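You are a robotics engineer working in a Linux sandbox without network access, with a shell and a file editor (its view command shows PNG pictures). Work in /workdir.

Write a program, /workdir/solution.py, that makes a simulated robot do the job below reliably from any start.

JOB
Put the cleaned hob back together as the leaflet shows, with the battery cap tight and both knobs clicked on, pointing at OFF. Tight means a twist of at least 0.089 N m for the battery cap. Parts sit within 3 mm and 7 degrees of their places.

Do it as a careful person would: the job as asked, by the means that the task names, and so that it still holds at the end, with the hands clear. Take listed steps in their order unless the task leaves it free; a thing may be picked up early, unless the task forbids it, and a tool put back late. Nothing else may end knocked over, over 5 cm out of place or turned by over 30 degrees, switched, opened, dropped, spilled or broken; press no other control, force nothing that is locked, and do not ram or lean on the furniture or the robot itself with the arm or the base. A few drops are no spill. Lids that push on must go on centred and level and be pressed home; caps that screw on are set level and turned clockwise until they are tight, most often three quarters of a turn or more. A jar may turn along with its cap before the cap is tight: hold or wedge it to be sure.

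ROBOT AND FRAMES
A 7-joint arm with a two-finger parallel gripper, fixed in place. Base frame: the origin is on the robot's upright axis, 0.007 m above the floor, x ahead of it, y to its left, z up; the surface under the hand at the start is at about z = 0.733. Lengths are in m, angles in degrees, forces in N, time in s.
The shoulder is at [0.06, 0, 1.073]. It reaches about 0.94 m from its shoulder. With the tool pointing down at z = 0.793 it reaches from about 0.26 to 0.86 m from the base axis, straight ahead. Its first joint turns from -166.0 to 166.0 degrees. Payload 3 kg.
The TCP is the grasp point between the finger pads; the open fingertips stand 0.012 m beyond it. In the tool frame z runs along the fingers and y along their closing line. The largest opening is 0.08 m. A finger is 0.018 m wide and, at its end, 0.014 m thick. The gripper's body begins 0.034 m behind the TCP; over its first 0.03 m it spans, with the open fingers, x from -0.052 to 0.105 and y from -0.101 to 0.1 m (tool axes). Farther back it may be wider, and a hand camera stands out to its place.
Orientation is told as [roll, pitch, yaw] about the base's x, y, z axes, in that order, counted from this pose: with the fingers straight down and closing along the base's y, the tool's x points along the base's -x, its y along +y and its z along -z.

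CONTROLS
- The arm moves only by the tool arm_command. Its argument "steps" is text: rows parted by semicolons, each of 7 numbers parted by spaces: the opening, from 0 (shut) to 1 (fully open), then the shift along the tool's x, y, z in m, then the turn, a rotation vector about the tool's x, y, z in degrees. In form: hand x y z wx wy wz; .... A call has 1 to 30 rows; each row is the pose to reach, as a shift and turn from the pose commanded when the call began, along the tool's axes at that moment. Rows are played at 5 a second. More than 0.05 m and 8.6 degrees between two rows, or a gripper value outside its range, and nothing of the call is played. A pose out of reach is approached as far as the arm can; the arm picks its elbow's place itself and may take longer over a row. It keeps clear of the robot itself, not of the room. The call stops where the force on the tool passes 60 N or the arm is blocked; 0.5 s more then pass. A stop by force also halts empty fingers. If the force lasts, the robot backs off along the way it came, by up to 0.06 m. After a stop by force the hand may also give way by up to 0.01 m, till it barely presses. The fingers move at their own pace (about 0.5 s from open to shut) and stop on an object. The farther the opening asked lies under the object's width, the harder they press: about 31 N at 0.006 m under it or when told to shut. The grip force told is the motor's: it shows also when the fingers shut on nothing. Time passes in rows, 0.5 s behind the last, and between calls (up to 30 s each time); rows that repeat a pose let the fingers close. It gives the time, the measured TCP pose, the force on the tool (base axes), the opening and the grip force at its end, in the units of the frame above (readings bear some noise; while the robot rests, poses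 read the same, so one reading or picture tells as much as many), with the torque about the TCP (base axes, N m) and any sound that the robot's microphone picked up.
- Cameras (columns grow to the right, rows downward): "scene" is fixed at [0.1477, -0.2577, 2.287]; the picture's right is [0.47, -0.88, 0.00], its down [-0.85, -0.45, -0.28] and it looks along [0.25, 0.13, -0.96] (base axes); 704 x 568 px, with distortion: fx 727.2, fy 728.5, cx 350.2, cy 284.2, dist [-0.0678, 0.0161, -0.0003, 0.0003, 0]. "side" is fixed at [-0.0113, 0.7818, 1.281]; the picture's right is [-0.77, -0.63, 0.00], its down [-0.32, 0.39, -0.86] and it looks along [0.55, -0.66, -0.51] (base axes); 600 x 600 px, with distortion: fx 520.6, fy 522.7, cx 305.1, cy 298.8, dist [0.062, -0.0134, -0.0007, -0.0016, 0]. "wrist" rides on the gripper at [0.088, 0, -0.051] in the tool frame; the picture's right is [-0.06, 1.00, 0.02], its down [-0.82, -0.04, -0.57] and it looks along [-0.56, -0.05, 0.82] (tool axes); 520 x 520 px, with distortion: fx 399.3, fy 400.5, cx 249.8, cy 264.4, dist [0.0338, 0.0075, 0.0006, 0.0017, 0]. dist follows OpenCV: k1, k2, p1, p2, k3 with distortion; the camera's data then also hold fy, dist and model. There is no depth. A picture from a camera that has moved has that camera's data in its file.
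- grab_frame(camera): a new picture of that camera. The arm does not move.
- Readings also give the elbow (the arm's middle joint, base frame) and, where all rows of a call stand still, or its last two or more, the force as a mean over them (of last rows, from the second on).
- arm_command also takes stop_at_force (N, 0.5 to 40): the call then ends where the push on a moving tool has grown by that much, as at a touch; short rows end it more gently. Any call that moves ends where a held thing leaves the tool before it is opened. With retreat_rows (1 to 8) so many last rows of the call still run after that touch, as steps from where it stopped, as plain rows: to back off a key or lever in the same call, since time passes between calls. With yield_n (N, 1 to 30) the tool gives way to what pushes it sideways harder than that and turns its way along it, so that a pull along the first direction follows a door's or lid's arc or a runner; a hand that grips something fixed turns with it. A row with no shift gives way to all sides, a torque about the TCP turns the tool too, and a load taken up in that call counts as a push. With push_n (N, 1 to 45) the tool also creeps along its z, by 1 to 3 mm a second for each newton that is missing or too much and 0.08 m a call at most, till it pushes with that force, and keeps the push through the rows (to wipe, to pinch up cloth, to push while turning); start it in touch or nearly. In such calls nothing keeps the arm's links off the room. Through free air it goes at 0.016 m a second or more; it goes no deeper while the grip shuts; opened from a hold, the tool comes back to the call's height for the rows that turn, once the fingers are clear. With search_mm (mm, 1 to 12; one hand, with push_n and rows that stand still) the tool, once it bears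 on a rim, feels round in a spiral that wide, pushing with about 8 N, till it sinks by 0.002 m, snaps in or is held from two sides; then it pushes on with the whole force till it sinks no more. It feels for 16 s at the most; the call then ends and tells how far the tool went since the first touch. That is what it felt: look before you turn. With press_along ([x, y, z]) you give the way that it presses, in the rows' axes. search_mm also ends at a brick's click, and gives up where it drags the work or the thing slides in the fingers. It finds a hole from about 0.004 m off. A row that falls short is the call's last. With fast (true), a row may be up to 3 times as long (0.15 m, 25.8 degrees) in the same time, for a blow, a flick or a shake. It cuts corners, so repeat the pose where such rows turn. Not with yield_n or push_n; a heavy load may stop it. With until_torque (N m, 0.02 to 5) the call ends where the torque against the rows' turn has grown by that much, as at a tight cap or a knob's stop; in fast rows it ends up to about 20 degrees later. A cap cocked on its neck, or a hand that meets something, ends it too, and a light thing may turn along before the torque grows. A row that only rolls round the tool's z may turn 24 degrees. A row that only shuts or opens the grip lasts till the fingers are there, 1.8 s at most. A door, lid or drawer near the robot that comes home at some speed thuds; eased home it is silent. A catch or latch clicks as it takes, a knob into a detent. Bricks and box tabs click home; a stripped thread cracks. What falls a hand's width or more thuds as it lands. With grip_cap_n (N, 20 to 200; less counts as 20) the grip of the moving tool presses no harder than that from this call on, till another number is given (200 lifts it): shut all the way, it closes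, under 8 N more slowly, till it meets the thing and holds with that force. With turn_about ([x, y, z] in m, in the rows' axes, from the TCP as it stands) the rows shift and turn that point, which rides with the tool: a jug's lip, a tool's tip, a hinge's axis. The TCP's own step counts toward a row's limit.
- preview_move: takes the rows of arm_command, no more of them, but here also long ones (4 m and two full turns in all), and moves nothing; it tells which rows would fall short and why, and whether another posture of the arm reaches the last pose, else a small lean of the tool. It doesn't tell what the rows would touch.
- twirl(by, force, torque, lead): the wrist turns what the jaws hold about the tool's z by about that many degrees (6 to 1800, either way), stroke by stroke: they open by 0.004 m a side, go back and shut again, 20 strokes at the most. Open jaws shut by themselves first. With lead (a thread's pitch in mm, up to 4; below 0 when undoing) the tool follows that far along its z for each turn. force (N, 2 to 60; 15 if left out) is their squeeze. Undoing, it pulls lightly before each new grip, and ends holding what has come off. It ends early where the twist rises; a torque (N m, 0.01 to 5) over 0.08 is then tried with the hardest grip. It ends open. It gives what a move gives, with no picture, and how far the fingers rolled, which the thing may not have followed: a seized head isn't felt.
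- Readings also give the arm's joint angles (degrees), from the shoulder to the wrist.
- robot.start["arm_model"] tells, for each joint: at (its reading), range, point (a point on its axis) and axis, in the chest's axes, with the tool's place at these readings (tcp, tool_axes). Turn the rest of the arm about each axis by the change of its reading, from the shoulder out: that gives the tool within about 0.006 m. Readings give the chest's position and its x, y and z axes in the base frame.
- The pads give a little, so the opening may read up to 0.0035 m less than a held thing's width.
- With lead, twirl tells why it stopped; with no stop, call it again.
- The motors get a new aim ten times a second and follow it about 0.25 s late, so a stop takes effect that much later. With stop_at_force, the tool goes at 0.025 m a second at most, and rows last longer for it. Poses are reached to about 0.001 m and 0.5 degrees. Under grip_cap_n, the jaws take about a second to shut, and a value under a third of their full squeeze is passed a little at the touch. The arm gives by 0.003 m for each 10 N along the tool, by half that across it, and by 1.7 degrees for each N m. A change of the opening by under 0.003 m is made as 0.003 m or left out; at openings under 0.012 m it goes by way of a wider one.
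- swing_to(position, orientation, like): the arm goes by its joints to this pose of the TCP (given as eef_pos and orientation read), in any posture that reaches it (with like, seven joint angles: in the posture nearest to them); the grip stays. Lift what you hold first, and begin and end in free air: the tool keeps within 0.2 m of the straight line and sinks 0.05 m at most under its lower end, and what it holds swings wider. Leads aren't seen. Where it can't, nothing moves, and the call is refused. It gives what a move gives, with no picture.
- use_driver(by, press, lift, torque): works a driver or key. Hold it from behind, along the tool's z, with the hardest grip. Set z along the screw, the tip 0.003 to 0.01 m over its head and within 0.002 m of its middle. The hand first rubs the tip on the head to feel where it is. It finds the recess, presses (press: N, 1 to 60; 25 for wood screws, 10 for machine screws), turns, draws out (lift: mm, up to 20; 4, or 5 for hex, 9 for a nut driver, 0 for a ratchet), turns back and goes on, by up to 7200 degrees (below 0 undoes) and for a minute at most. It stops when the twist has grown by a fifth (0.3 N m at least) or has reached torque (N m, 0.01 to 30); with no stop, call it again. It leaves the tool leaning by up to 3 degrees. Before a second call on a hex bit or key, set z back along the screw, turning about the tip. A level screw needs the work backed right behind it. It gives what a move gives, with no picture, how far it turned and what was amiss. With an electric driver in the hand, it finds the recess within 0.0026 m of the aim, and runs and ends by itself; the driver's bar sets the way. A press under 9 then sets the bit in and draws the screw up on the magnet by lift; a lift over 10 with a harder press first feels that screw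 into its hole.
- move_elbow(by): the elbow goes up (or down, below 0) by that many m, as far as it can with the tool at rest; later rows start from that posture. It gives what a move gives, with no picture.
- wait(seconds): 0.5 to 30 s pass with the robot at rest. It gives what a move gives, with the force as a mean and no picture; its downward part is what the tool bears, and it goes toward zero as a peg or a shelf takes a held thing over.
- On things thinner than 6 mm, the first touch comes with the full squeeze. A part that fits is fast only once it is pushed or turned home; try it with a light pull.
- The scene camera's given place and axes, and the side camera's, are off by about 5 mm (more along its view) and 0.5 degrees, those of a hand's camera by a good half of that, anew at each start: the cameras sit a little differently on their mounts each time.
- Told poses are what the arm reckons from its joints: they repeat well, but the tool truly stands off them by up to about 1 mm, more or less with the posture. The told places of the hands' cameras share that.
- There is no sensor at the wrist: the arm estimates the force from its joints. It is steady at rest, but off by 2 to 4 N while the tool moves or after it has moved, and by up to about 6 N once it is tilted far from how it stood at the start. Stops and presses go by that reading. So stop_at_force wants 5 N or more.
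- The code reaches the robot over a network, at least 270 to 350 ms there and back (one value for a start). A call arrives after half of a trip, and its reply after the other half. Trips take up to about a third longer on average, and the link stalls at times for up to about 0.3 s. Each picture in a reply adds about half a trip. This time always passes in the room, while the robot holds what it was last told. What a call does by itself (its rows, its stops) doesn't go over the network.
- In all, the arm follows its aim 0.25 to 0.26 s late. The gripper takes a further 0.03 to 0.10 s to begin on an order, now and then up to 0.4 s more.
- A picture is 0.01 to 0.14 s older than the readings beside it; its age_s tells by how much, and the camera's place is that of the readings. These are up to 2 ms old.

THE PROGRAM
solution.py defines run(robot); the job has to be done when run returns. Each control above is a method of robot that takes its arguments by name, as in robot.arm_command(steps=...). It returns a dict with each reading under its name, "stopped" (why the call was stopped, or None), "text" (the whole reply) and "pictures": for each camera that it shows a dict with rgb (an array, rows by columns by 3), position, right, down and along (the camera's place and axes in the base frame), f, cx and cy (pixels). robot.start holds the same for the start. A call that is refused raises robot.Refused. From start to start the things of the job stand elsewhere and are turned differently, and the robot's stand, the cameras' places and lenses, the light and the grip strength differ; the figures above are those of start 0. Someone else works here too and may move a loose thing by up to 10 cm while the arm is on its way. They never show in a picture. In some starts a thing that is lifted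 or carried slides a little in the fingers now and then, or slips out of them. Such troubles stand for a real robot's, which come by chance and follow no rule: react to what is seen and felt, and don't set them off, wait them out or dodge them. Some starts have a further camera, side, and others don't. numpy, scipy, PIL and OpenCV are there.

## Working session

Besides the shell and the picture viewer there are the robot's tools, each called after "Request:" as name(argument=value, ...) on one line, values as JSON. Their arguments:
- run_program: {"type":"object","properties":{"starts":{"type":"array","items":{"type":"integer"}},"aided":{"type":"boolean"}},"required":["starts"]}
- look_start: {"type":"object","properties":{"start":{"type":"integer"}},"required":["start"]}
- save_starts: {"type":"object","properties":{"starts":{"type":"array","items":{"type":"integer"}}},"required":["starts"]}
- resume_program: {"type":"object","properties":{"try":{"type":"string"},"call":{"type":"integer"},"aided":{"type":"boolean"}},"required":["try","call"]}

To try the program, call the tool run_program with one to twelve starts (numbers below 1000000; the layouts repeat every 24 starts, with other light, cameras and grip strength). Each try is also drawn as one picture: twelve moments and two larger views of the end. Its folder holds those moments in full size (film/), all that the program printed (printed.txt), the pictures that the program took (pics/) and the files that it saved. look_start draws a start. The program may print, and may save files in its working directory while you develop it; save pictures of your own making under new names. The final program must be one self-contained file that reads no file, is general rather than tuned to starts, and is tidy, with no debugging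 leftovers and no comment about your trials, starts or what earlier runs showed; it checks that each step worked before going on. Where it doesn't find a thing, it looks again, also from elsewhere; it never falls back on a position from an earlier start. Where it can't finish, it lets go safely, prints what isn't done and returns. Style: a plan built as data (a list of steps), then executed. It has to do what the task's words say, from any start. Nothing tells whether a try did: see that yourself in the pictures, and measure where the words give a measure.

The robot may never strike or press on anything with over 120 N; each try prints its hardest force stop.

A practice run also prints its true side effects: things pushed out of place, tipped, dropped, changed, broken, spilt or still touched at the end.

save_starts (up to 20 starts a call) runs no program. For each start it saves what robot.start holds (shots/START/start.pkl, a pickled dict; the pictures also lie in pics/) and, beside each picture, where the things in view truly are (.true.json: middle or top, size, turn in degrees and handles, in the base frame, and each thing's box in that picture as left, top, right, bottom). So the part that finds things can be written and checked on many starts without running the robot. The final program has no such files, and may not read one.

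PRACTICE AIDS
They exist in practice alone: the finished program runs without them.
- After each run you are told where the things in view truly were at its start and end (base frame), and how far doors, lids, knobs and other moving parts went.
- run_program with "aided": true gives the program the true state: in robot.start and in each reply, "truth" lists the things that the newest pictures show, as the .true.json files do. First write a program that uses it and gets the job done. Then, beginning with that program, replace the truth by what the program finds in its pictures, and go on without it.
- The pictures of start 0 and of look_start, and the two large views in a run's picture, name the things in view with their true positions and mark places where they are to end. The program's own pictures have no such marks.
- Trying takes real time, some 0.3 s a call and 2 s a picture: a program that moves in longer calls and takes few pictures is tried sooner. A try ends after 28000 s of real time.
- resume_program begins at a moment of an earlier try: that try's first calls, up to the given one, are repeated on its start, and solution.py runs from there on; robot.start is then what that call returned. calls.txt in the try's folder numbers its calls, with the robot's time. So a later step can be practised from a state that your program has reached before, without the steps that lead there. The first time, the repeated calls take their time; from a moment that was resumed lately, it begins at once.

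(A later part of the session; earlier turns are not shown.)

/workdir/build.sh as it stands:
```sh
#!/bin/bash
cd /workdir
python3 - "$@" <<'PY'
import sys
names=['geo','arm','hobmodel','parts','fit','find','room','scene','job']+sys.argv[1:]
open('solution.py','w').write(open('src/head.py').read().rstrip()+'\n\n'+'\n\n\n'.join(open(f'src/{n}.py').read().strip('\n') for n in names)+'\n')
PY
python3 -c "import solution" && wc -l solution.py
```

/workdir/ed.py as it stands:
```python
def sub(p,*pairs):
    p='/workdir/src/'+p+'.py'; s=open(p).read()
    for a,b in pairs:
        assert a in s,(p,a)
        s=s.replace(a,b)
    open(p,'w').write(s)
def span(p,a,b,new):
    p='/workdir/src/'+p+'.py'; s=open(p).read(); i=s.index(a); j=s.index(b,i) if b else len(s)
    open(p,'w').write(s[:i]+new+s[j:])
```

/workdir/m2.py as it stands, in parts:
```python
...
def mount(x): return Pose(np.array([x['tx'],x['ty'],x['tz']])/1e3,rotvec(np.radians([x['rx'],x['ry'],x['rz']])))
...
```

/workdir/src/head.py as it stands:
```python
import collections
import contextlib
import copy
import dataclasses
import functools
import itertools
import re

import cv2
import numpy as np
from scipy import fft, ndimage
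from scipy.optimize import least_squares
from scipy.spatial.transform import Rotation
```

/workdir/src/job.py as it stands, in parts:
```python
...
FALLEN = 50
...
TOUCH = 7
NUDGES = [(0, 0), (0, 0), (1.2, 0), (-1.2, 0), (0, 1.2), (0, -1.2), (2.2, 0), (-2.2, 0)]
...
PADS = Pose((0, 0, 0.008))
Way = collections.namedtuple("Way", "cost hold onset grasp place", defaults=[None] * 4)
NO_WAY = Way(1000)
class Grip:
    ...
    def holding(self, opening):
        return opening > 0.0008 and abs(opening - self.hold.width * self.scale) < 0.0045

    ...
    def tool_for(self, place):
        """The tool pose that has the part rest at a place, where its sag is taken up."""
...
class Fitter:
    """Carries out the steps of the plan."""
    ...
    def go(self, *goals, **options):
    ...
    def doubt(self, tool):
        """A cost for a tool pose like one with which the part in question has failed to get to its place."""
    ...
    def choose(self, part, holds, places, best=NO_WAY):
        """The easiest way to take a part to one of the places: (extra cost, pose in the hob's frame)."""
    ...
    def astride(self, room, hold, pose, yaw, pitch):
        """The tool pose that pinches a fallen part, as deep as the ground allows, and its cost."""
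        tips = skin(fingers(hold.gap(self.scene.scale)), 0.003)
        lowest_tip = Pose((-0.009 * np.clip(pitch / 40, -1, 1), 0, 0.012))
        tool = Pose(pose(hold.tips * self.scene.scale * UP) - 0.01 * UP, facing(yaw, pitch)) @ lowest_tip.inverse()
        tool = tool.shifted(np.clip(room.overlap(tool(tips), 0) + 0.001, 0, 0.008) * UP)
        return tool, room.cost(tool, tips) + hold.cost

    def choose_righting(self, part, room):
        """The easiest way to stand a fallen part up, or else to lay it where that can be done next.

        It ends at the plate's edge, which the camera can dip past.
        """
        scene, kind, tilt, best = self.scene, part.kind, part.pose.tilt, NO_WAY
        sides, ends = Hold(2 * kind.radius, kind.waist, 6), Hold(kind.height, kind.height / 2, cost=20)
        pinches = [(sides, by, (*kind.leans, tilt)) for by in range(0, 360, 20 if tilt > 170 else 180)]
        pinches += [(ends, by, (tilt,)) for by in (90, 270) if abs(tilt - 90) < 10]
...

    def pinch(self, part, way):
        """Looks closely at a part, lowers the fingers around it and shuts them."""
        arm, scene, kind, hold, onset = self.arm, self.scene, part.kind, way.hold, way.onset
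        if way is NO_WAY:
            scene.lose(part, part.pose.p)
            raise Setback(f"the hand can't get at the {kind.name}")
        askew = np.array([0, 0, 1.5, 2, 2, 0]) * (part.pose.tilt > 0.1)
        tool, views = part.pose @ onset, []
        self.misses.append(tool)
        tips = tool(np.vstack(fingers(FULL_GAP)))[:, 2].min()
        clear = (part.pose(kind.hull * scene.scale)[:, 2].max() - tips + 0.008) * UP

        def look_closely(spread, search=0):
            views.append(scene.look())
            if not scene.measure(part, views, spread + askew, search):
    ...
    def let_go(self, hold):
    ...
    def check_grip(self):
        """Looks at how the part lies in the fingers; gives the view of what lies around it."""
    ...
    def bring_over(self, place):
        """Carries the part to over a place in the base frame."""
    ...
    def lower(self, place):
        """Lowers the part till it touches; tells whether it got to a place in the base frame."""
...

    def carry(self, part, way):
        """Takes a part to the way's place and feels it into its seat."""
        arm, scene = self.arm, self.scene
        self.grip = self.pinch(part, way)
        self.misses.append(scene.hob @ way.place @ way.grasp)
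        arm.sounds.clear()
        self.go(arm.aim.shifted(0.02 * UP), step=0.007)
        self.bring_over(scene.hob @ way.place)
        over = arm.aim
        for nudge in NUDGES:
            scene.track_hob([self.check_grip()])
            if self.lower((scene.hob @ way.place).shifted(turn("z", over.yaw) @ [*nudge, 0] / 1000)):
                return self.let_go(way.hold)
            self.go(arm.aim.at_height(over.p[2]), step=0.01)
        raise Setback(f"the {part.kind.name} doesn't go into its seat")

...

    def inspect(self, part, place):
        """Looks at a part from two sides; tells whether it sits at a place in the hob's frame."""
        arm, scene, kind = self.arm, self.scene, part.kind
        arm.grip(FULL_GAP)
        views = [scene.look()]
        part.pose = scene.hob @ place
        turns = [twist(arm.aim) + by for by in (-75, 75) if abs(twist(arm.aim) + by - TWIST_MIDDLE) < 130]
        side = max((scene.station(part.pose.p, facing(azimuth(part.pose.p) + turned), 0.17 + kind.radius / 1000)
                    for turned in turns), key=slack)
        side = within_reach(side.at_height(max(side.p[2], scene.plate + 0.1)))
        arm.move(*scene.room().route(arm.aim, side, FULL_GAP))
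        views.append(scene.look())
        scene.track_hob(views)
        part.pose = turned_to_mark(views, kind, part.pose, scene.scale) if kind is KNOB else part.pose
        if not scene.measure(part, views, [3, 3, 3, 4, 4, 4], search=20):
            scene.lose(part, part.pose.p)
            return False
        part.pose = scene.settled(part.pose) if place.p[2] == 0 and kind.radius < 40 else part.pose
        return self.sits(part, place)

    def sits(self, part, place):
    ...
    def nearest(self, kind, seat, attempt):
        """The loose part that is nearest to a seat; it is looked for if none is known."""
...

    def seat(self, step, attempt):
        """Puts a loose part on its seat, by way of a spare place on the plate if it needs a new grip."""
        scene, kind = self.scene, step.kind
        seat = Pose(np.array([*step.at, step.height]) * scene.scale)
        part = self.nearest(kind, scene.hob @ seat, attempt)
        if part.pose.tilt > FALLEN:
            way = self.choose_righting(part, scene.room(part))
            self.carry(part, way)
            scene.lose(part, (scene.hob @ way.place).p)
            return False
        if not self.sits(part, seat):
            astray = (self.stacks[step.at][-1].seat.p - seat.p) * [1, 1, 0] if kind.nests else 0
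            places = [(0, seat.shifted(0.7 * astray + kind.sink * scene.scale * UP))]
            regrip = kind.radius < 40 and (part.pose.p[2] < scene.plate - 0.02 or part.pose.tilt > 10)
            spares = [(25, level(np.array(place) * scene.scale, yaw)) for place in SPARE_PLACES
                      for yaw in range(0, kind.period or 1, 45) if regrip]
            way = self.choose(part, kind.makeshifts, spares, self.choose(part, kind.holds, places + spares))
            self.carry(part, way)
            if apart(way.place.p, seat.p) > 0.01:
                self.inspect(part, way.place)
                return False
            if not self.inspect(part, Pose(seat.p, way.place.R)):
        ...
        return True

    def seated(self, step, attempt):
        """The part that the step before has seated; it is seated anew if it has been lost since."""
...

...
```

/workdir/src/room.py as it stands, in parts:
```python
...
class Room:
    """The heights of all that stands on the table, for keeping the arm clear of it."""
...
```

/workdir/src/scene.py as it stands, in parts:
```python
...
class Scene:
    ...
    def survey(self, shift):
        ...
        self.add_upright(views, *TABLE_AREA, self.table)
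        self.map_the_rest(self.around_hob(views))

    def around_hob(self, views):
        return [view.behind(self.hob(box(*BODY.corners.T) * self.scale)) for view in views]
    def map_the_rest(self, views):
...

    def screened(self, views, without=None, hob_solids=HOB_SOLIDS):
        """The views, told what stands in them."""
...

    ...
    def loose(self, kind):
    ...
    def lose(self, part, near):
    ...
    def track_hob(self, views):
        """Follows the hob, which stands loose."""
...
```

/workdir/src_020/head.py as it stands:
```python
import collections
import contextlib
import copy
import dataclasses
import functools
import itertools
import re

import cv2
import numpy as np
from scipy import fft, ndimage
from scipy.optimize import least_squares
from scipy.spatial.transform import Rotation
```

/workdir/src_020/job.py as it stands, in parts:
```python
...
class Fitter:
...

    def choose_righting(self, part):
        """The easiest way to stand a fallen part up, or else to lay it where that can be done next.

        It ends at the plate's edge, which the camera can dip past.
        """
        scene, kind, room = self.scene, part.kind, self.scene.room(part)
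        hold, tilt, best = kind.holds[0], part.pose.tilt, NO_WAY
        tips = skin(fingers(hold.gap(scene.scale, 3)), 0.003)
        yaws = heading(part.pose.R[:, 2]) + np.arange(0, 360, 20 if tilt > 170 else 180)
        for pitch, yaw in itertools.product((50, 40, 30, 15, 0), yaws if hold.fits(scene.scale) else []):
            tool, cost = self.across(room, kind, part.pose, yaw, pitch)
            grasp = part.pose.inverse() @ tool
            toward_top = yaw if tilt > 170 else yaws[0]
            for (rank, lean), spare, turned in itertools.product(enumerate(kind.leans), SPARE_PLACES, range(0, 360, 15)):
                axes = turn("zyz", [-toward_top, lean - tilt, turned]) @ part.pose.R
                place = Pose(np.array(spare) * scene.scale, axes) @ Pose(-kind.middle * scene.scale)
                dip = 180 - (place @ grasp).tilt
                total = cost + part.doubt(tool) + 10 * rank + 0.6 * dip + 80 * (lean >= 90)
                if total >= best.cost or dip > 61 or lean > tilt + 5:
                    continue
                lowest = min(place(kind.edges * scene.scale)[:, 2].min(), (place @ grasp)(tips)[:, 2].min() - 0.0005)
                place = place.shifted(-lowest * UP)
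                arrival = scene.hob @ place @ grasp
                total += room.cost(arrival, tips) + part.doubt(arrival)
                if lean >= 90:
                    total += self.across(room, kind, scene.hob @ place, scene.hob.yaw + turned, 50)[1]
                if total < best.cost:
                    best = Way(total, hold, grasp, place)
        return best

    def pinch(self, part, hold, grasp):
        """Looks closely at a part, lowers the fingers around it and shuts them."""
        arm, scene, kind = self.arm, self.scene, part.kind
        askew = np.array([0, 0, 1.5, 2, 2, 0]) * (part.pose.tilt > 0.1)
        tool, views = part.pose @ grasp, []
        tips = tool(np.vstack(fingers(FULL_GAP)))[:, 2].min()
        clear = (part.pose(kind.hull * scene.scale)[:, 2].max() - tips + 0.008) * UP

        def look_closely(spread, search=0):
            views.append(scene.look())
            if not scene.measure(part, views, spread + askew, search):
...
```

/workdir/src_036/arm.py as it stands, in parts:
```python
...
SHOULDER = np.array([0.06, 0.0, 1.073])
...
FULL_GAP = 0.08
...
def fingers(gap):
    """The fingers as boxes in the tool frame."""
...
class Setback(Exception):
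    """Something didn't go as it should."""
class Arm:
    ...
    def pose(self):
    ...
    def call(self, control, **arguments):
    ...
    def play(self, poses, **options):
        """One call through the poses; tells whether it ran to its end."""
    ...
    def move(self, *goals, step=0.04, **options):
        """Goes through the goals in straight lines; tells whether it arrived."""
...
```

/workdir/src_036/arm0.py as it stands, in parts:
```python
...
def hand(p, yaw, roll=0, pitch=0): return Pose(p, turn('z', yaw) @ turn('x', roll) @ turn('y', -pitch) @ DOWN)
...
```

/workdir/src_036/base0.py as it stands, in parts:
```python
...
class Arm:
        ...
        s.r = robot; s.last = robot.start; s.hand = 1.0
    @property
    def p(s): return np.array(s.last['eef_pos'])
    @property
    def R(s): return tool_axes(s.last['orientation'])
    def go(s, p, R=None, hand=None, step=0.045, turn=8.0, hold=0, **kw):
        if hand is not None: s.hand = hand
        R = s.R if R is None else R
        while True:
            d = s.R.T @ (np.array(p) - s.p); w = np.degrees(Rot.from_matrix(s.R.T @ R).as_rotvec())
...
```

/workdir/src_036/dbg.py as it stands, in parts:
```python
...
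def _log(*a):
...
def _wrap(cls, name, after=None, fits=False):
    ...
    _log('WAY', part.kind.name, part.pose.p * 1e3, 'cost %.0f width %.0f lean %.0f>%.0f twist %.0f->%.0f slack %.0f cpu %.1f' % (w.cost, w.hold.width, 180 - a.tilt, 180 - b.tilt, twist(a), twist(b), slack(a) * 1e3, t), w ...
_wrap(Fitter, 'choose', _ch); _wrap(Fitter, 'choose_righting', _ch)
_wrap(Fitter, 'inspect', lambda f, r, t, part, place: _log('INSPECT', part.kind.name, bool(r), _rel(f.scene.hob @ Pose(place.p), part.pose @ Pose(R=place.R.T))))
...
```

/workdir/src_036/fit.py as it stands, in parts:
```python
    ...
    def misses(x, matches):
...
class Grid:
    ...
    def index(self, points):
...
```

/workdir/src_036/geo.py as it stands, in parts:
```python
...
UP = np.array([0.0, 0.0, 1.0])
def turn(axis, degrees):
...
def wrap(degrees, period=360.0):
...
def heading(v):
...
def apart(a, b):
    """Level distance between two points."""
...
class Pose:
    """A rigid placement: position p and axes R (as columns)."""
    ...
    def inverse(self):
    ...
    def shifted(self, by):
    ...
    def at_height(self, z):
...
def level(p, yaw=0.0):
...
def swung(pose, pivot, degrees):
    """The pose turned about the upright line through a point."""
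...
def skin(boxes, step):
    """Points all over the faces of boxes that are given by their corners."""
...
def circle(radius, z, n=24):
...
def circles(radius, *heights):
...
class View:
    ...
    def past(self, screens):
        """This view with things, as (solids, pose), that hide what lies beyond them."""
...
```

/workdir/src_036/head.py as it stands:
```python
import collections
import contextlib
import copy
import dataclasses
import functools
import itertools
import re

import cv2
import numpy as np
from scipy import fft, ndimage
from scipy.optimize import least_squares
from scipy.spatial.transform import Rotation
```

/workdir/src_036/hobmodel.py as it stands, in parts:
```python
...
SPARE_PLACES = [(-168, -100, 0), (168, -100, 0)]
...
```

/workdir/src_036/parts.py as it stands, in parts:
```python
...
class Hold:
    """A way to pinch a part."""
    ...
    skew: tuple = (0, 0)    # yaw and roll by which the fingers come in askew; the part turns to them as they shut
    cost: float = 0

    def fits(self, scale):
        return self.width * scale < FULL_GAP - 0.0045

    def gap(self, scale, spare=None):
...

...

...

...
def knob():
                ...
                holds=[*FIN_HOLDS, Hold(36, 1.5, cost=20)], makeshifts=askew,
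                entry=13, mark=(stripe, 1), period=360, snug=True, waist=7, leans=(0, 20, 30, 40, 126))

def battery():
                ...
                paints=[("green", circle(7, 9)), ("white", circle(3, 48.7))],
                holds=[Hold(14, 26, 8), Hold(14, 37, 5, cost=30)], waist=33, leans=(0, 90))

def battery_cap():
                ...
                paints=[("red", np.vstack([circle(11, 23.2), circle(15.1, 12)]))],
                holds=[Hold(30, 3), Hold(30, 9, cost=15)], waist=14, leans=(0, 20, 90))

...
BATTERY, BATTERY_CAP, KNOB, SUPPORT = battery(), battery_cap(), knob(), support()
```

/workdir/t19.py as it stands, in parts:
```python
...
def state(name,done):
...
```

View /workdir/v/a.png

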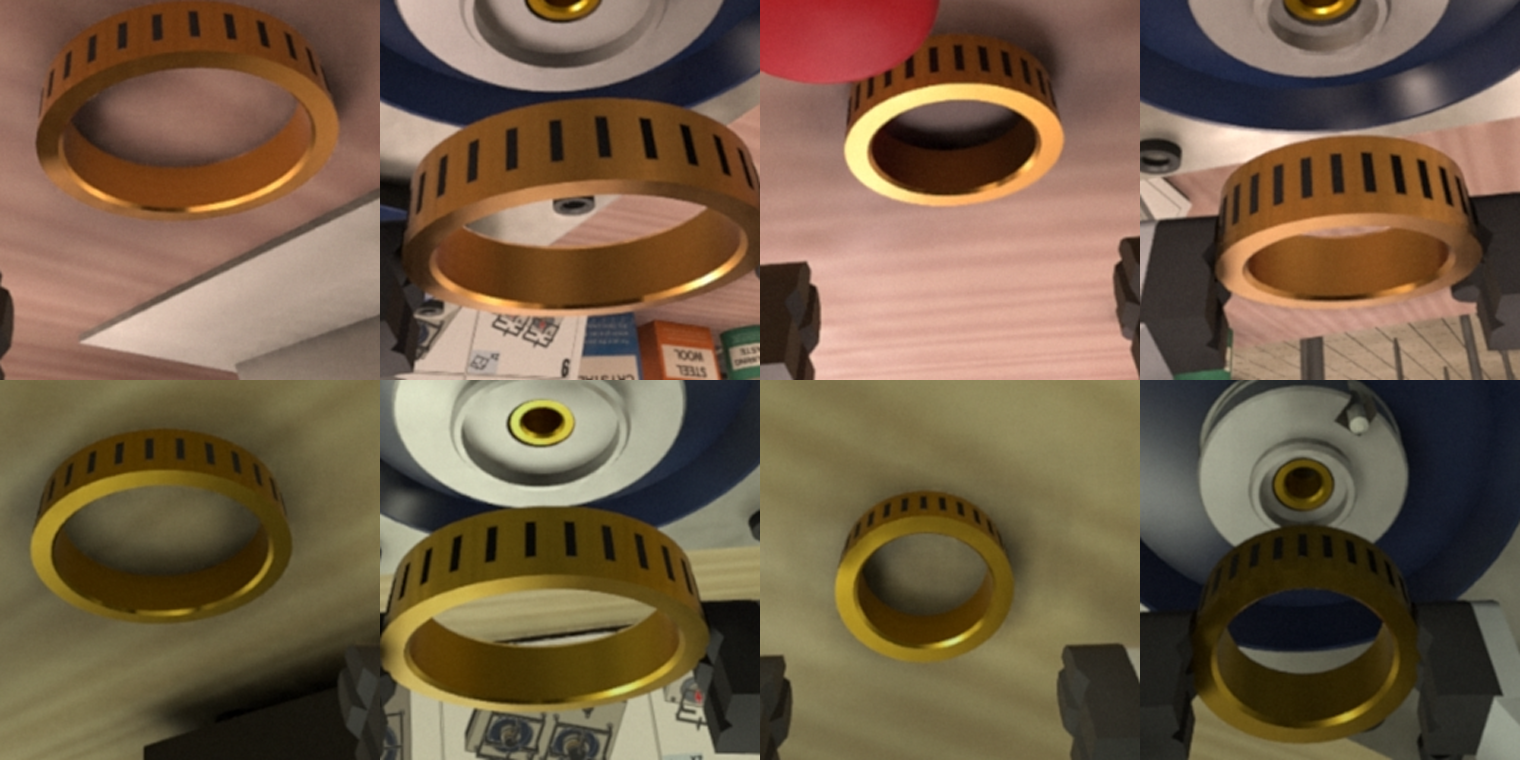

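```bash
cd /workdir && cat > e.py <<'EOF'
from ed import *
sub('parts',('''    cost: float = 0

    def fits''','''    slop: float = 4.5       # by how much the shut fingers may be off the width
    cost: float = 0

    def fits'''),
('leans=(0, 20, 30, 40, 126)','leans=(0, 20, 30, 40)'),('leans=(0, 90))','leans=(0,))'),('leans=(0, 20, 90))','leans=(0, 20, 90, 112))'))
sub('scene',('''        self.map_the_rest(self.around_hob(views))
''','''        self.map_the_rest(self.around_hob(views))
        self.berths = [(a.pose.p + b.pose.p) / 2 for a, b in itertools.combinations_with_replacement(self.parts, 2)]
'''),
('''    def screened(self''','''    def clearing(self):
        """An open place within easy reach, where or between where parts have lain, and its radius."""
        bare = ndimage.distance_transform_edt(self.room().widened[0] < self.table + 0.001) * Room.grid.cell
        return max(((spot, min(bare[Room.grid.index(spot)], 0.16)) for spot in self.berths),
                   key=lambda pair: pair[1] - 3 * (apart(pair[0], SHOULDER) - 0.58) ** 2)

    def screened(self'''))
sub('job',('''abs(opening - self.hold.width * self.scale) < 0.0045''','''abs(opening / self.scale - self.hold.width) < self.hold.slop'''),
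('''        if way is NO_WAY:
            scene.lose(part, part.pose.p)
            raise Setback(f"the hand can't get at the {kind.name}")
        askew''','''        if way is NO_WAY:
            scene.lose(part, part.pose.p)
            raise Setback(f"the hand can't get at the {kind.name}")
        askew'''))
span('job','    def choose_righting(','    def pinch(','''    def choose_righting(self, part):
        """The easiest way to stand a fallen part up, or to turn it halfway there.

        It ends at the plate's edge, which the camera can dip past.
        """
        scene, kind, tilt, best = self.scene, part.kind, part.pose.tilt, NO_WAY
        room, hold = scene.room(part), kind.waist_hold
        tips = skin(fingers(hold.gap(scene.scale, 3)), 0.003)
        for pitch, by in itertools.product((50, 40, 30, 15, 0, -15), range(0, 360, 20 if tilt > 170 else 180)):
            yaw = heading(part.pose.R[:, 2]) + by
            tool, cost = self.astride(room, hold, part.pose, yaw, pitch)
            if cost >= best.cost or not hold.fits(scene.scale):
                continue
            grasp, toward_top = part.pose.inverse() @ tool, yaw if tilt > 170 else yaw - by
            for (rank, lean), spare, turned in itertools.product(enumerate(kind.leans), SPARE_PLACES, range(0, 360, 15)):
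                axes = turn("zyz", [-toward_top, lean - tilt, turned]) @ part.pose.R
                place = Pose(np.array(spare) * scene.scale, axes) @ Pose(-kind.middle * scene.scale)
                dip = 180 - (place @ grasp).tilt
                total = cost + 10 * rank + 0.6 * dip + 80 * (lean >= 90)
                if total >= best.cost or dip > 61 or lean > tilt - 20:
                    continue
                lowest = min(place(kind.edges * scene.scale)[:, 2].min(), (place @ grasp)(tips)[:, 2].min() - 0.0005)
                place = place.shifted(-lowest * UP)
                arrival = scene.hob @ place @ grasp
                total += room.cost(arrival, tips) + self.doubt(arrival)
                if total < best.cost:
                    best = Way(total, hold, grasp, grasp, place)
        return best

    def choose_snatch(self, part, spot):
        """The easiest way to take a fallen part anyhow, and to lay it at a spot so that it can be stood up there."""
        scene, kind, room = self.scene, part.kind, self.scene.room(part)
        edges, lie = (kind.edges - kind.middle) @ part.pose.R.T, heading(part.pose.R[:, 2])
        laid = Pose(spot - edges[:, 2].min() * scene.scale * UP, part.pose.R) @ Pose(-kind.middle * scene.scale)
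        pinches = []
        for by, pitch in itertools.product(range(0, 360, 15), (0, 15, 30, 40, 50)):
            width = 2 * np.abs(edges @ turn("z", lie + by)[:, 1]).max()
            hold = Hold(width, kind.height / 2, 4, slop=width, cost=abs(wrap(by, 180)) / 3 + 0.3 * pitch)
            if hold.fits(scene.scale):
                pinches.append((*self.astride(room, hold, part.pose, lie + by, pitch), hold))
        ways = [NO_WAY]
        for (tool, cost, hold), by in itertools.product(sorted(pinches, key=lambda pinch: pinch[1])[:4], range(0, 360, 15)):
            place, grasp = swung(laid, spot, by), part.pose.inverse() @ tool
            total = cost + room.cost(place @ grasp, PADS([[0, 0, 0]])) + self.astride(room, kind.waist_hold, place, lie + by, 50)[1] / 2
            ways.append(Way(total, hold, grasp, grasp, scene.hob.inverse() @ place))
        return min(ways, key=lambda way: way.cost)

''')
span('job','    def carry(self','    def inspect(','''    def fetch(self, part, way):
        """Takes a part and carries it to over the way's place."""
        place = self.scene.hob @ way.place
        self.grip = self.pinch(part, way)
        self.misses.append(place @ way.grasp)
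        self.arm.sounds.clear()
        self.go(self.arm.aim.shifted(0.02 * UP), step=0.007)
        self.bring_over(place)

    def carry(self, part, way):
        """Takes a part to the way's place and feels it into its seat."""
        arm, scene = self.arm, self.scene
        self.fetch(part, way)
        over = arm.aim
        for nudge in NUDGES:
            scene.track_hob([self.check_grip()])
            if self.lower((scene.hob @ way.place).shifted(turn("z", over.yaw) @ [*nudge, 0] / 1000)):
                return self.let_go(way.hold)
            self.go(arm.aim.at_height(over.p[2]), step=0.01)
        raise Setback(f"the {part.kind.name} doesn't go into its seat")

    def set_down(self, resting=False):
        """Sets the part down beneath the hand, if it is still held, and looks how it lies."""
        arm, grip = self.arm, self.grip
        if grip.holding(arm.opening) and not resting:
            arm.move(arm.aim.at_height(self.scene.table), step=0.002, stop_at_force=TOUCH)
        beneath = (arm.pose @ grip.held).p
        self.let_go(grip.hold)
        self.scene.lose(grip.part, beneath)

    def put_back(self):
        """Returns the held part to where it came from; tells whether it rests there."""
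        with contextlib.suppress(Setback):
            self.bring_over(self.grip.part.pose)
            self.check_grip()
            return self.lower(self.grip.part.pose)

    def recover(self):
        """After a setback: sets down what is still held, and frees the hand."""
        arm, grip = self.arm, self.grip
        if grip:
            held = grip.holding(arm.call("wait", seconds=1)["opening"])
            self.set_down(resting=held and grip.hold in grip.kind.holds and self.put_back())
        else:
            arm.grip(arm.opening + 0.008)
            arm.move(arm.aim.shifted(0.05 * UP), step=0.01)

    def make_room(self, part):
        """Moves a part to an open place, or else a loose neighbour of it; tells whether it could."""
        scene = self.scene
        spot, space = scene.clearing()
        for other in sorted(scene.parts, key=lambda other: apart(other.pose.p, part.pose.p)):
            kind, radius = other.kind, other.kind.radius * scene.scale
            if other.seat or radius > space or apart(other.pose.p, part.pose.p) > radius + 0.12:
                continue
            places = [(0, scene.hob.inverse() @ level(spot, yaw)) for yaw in range(0, kind.period or 1, 45)]
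            way = self.choose_snatch(other, spot) if other.pose.tilt > FALLEN else self.choose(other, kind.holds, places)
            if way is not NO_WAY:
                self.fetch(other, way)
                self.set_down()
                return True
        return False

''')
span('job','    def seat(self','    def seated(','''    def choose_seating(self, part, seat, beneath):
        """The easiest way to take a part to its seat, or to a spare place on the plate where it can be gripped anew."""
        scene, kind = self.scene, part.kind
        if part.pose.tilt > FALLEN:
            return self.choose_righting(part)
        astray = (beneath[-1].seat.p - seat.p) * [1, 1, 0] if kind.nests else 0
        places = [(0, seat.shifted(0.7 * astray + kind.sink * scene.scale * UP))]
        regrip = kind.radius < 40 and (part.pose.p[2] < scene.plate - 0.02 or part.pose.tilt > 10)
        spares = [(25, level(np.array(place) * scene.scale, yaw)) for place in SPARE_PLACES
                  for yaw in range(0, kind.period or 1, 45) if regrip]
        return self.choose(part, kind.makeshifts, spares, self.choose(part, kind.holds, places + spares))

    def seat(self, step, attempt):
        """Takes a loose part one move nearer to its seat; tells whether it sits there."""
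        scene, kind = self.scene, step.kind
        seat = Pose(np.array([*step.at, step.height]) * scene.scale)
        part = self.nearest(kind, scene.hob @ seat, attempt)
        if not self.sits(part, seat):
            way = self.choose_seating(part, seat, self.stacks[step.at])
            if way is NO_WAY and self.make_room(part):
                return False
            self.carry(part, way)
            if part.pose.tilt > FALLEN:
                scene.lose(part, (scene.hob @ way.place).p)
                return False
            if apart(way.place.p, seat.p) > 0.01:
                self.inspect(part, way.place)
                return False
            if not self.inspect(part, Pose(seat.p, way.place.R)):
                raise Setback(f"the {kind.name} doesn't sit right")
        found = scene.hob.inverse() @ part.pose
        part.seat = level(found.p, found.yaw).at_height(seat.p[2])
        self.stacks[step.at].append(part)
        self.misses.clear()
        return True

''')
sub('parts',('''    @property
    def hull(self):
        return np.vstack([circle(self.radius, z) for z in (0, self.height)])
''','''    @property
    def hull(self):
        return circles(self.radius, 0, self.height)

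    @property
    def waist_hold(self):
        return Hold(2 * self.radius, self.waist, 6)
'''))
sub('dbg',("_wrap(Fitter, 'choose', _ch); _wrap(Fitter, 'choose_righting', _ch)","_wrap(Fitter, 'choose_seating', _ch); _wrap(Fitter, 'choose_snatch', _ch)\n_wrap(Fitter, 'make_room', lambda f, r, t, p: _log('MAKEROOM', p.kind.name, r))\n_wrap(Scene, 'clearing', lambda f, r, t: _log('CLEARING', r[0] * 1e3, r[1]))"))
EOF
PYTHONPATH=. python3 e.py; ./build.sh dbg res x2
```

```text
1932 solution.py
```

```bash
cd /workdir && cat > e.py <<'EOF'
from ed import *
sub('job',("        return tool, room.cost(tool, tips) + hold.cost\n","        return tool, room.cost(tool, tips) + hold.cost + self.doubt(tool)\n"),
("held and grip.hold in grip.kind.holds and self.put_back()","held and not any(grip.hold.skew) and self.put_back()"))
EOF
PYTHONPATH=. python3 e.py
cat > src/x4.py <<'EOF'
_bo = Fitter.bring_over
_X = {'rng': None, 'seen': set()}
def _bring(self, place):
    arm, grip = self.arm, self.grip
    if _X['rng'] is None: _X['rng'] = np.random.default_rng(int(abs(self.scene.mount.p[0]) * 1e7))
    rng = _X['rng']; key = sum(map(len, self.stacks.values()))
    p = {'battery': .8, 'battery cap': .9, 'knob': .6, 'pan support': .35}.get(grip.kind.name, .2)
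    if key in _X['seen'] or (_X['seen'].add(key) or rng.random() > p): return _bo(self, place)
    over = grip.tool_for(place).shifted((grip.entry + 0.035) * UP)
    route = self.scene.room(grip.part).route(arm.aim, over, arm.opening, grip.hull())
    k = int(rng.random() * len(route)) + 1
    self.go(*route[:k], step=0.03)
    tilt = rng.random() * 40 * (grip.kind.radius < 40)
    tilted = Pose(arm.aim.p + 0.01 * UP, arm.aim.R @ turn('y', tilt))
    if tilt and 180 - tilted.tilt < 50 and self.scene.room(grip.part).cost(tilted, grip.hull()) < 30: arm.move(tilted)
    _log('TOPPLE', grip.kind.name, k, len(route), round(180 - arm.aim.tilt), self.scene.hob.inverse()(arm.aim.p) * 1e3)
    arm.gap = min(arm.opening + 0.012, FULL_GAP); arm.play([arm.aim] * 2); arm.grip(0)
    raise Setback('dropped on purpose: left the tool ' + grip.kind.name)
Fitter.bring_over = _bring
EOF
./build.sh dbg x4; cat > t20.py <<'EOF'
from t19 import *
import time
r,s,f=state('037_start134',12); f.misses=[]
s.berths=[(a[1]+b[1])/2 for a,b in itertools.combinations_with_replacement(r.S['parts'],2)]
t=time.time(); spot,space=s.clearing(); print(spot,space,time.time()-t)
part=s.loose(KNOB)[0]
for kind,tilt in ((KNOB,125),(BATTERY,90),(BATTERY_CAP,90),(BATTERY_CAP,179)):
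  part.kind=kind
  for d in (22,40):
    o=[]
    for lie in range(0,360,60):
        P=Pose(s.hob(np.array([0,145+d,0])*s.scale),turn('yz',[tilt,lie]))@Pose(-kind.middle*s.scale)
        part.pose=P.shifted((s.table-P(kind.edges*s.scale)[:,2].min())*UP); t=time.time()
        o.append((round(f.choose_righting(part).cost),round(f.choose_snatch(part,spot).cost)))
    print(kind.name,tilt,d,o,round(time.time()-t,1))
EOF
python3 t20.py
```

```text
1892 solution.py
[0.6537 0.3114 0.7468] 0.14412494579357177 0.28864097595214844
knob 125 22 [(121, 25), (1000, 65), (1000, 64), (1000, 26), (1000, 65), (1000, 64)] 0.9
knob 125 40 [(50, 11), (1000, 31), (1000, 27), (1000, 12), (1000, 31), (1000, 27)] 0.9
battery 90 22 [(34, 29), (1000, 69), (1000, 68), (1000, 30), (1000, 69), (1000, 68)] 1.0
battery 90 40 [(31, 15), (1000, 35), (1000, 31), (1000, 16), (1000, 35), (1000, 31)] 1.0
battery cap 90 22 [(29, 25), (1000, 45), (1000, 46), (1000, 26), (1000, 45), (1000, 46)] 1.0
battery cap 90 40 [(26, 11), (1000, 31), (1000, 27), (1000, 12), (1000, 31), (1000, 27)] 1.0
battery cap 179 22 [(138, 29), (138, 49), (138, 50), (138, 30), (138, 49), (138, 50)] 1.2
battery cap 179 40 [(127, 15), (127, 35), (127, 31), (127, 16), (127, 35), (127, 31)] 1.2
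```

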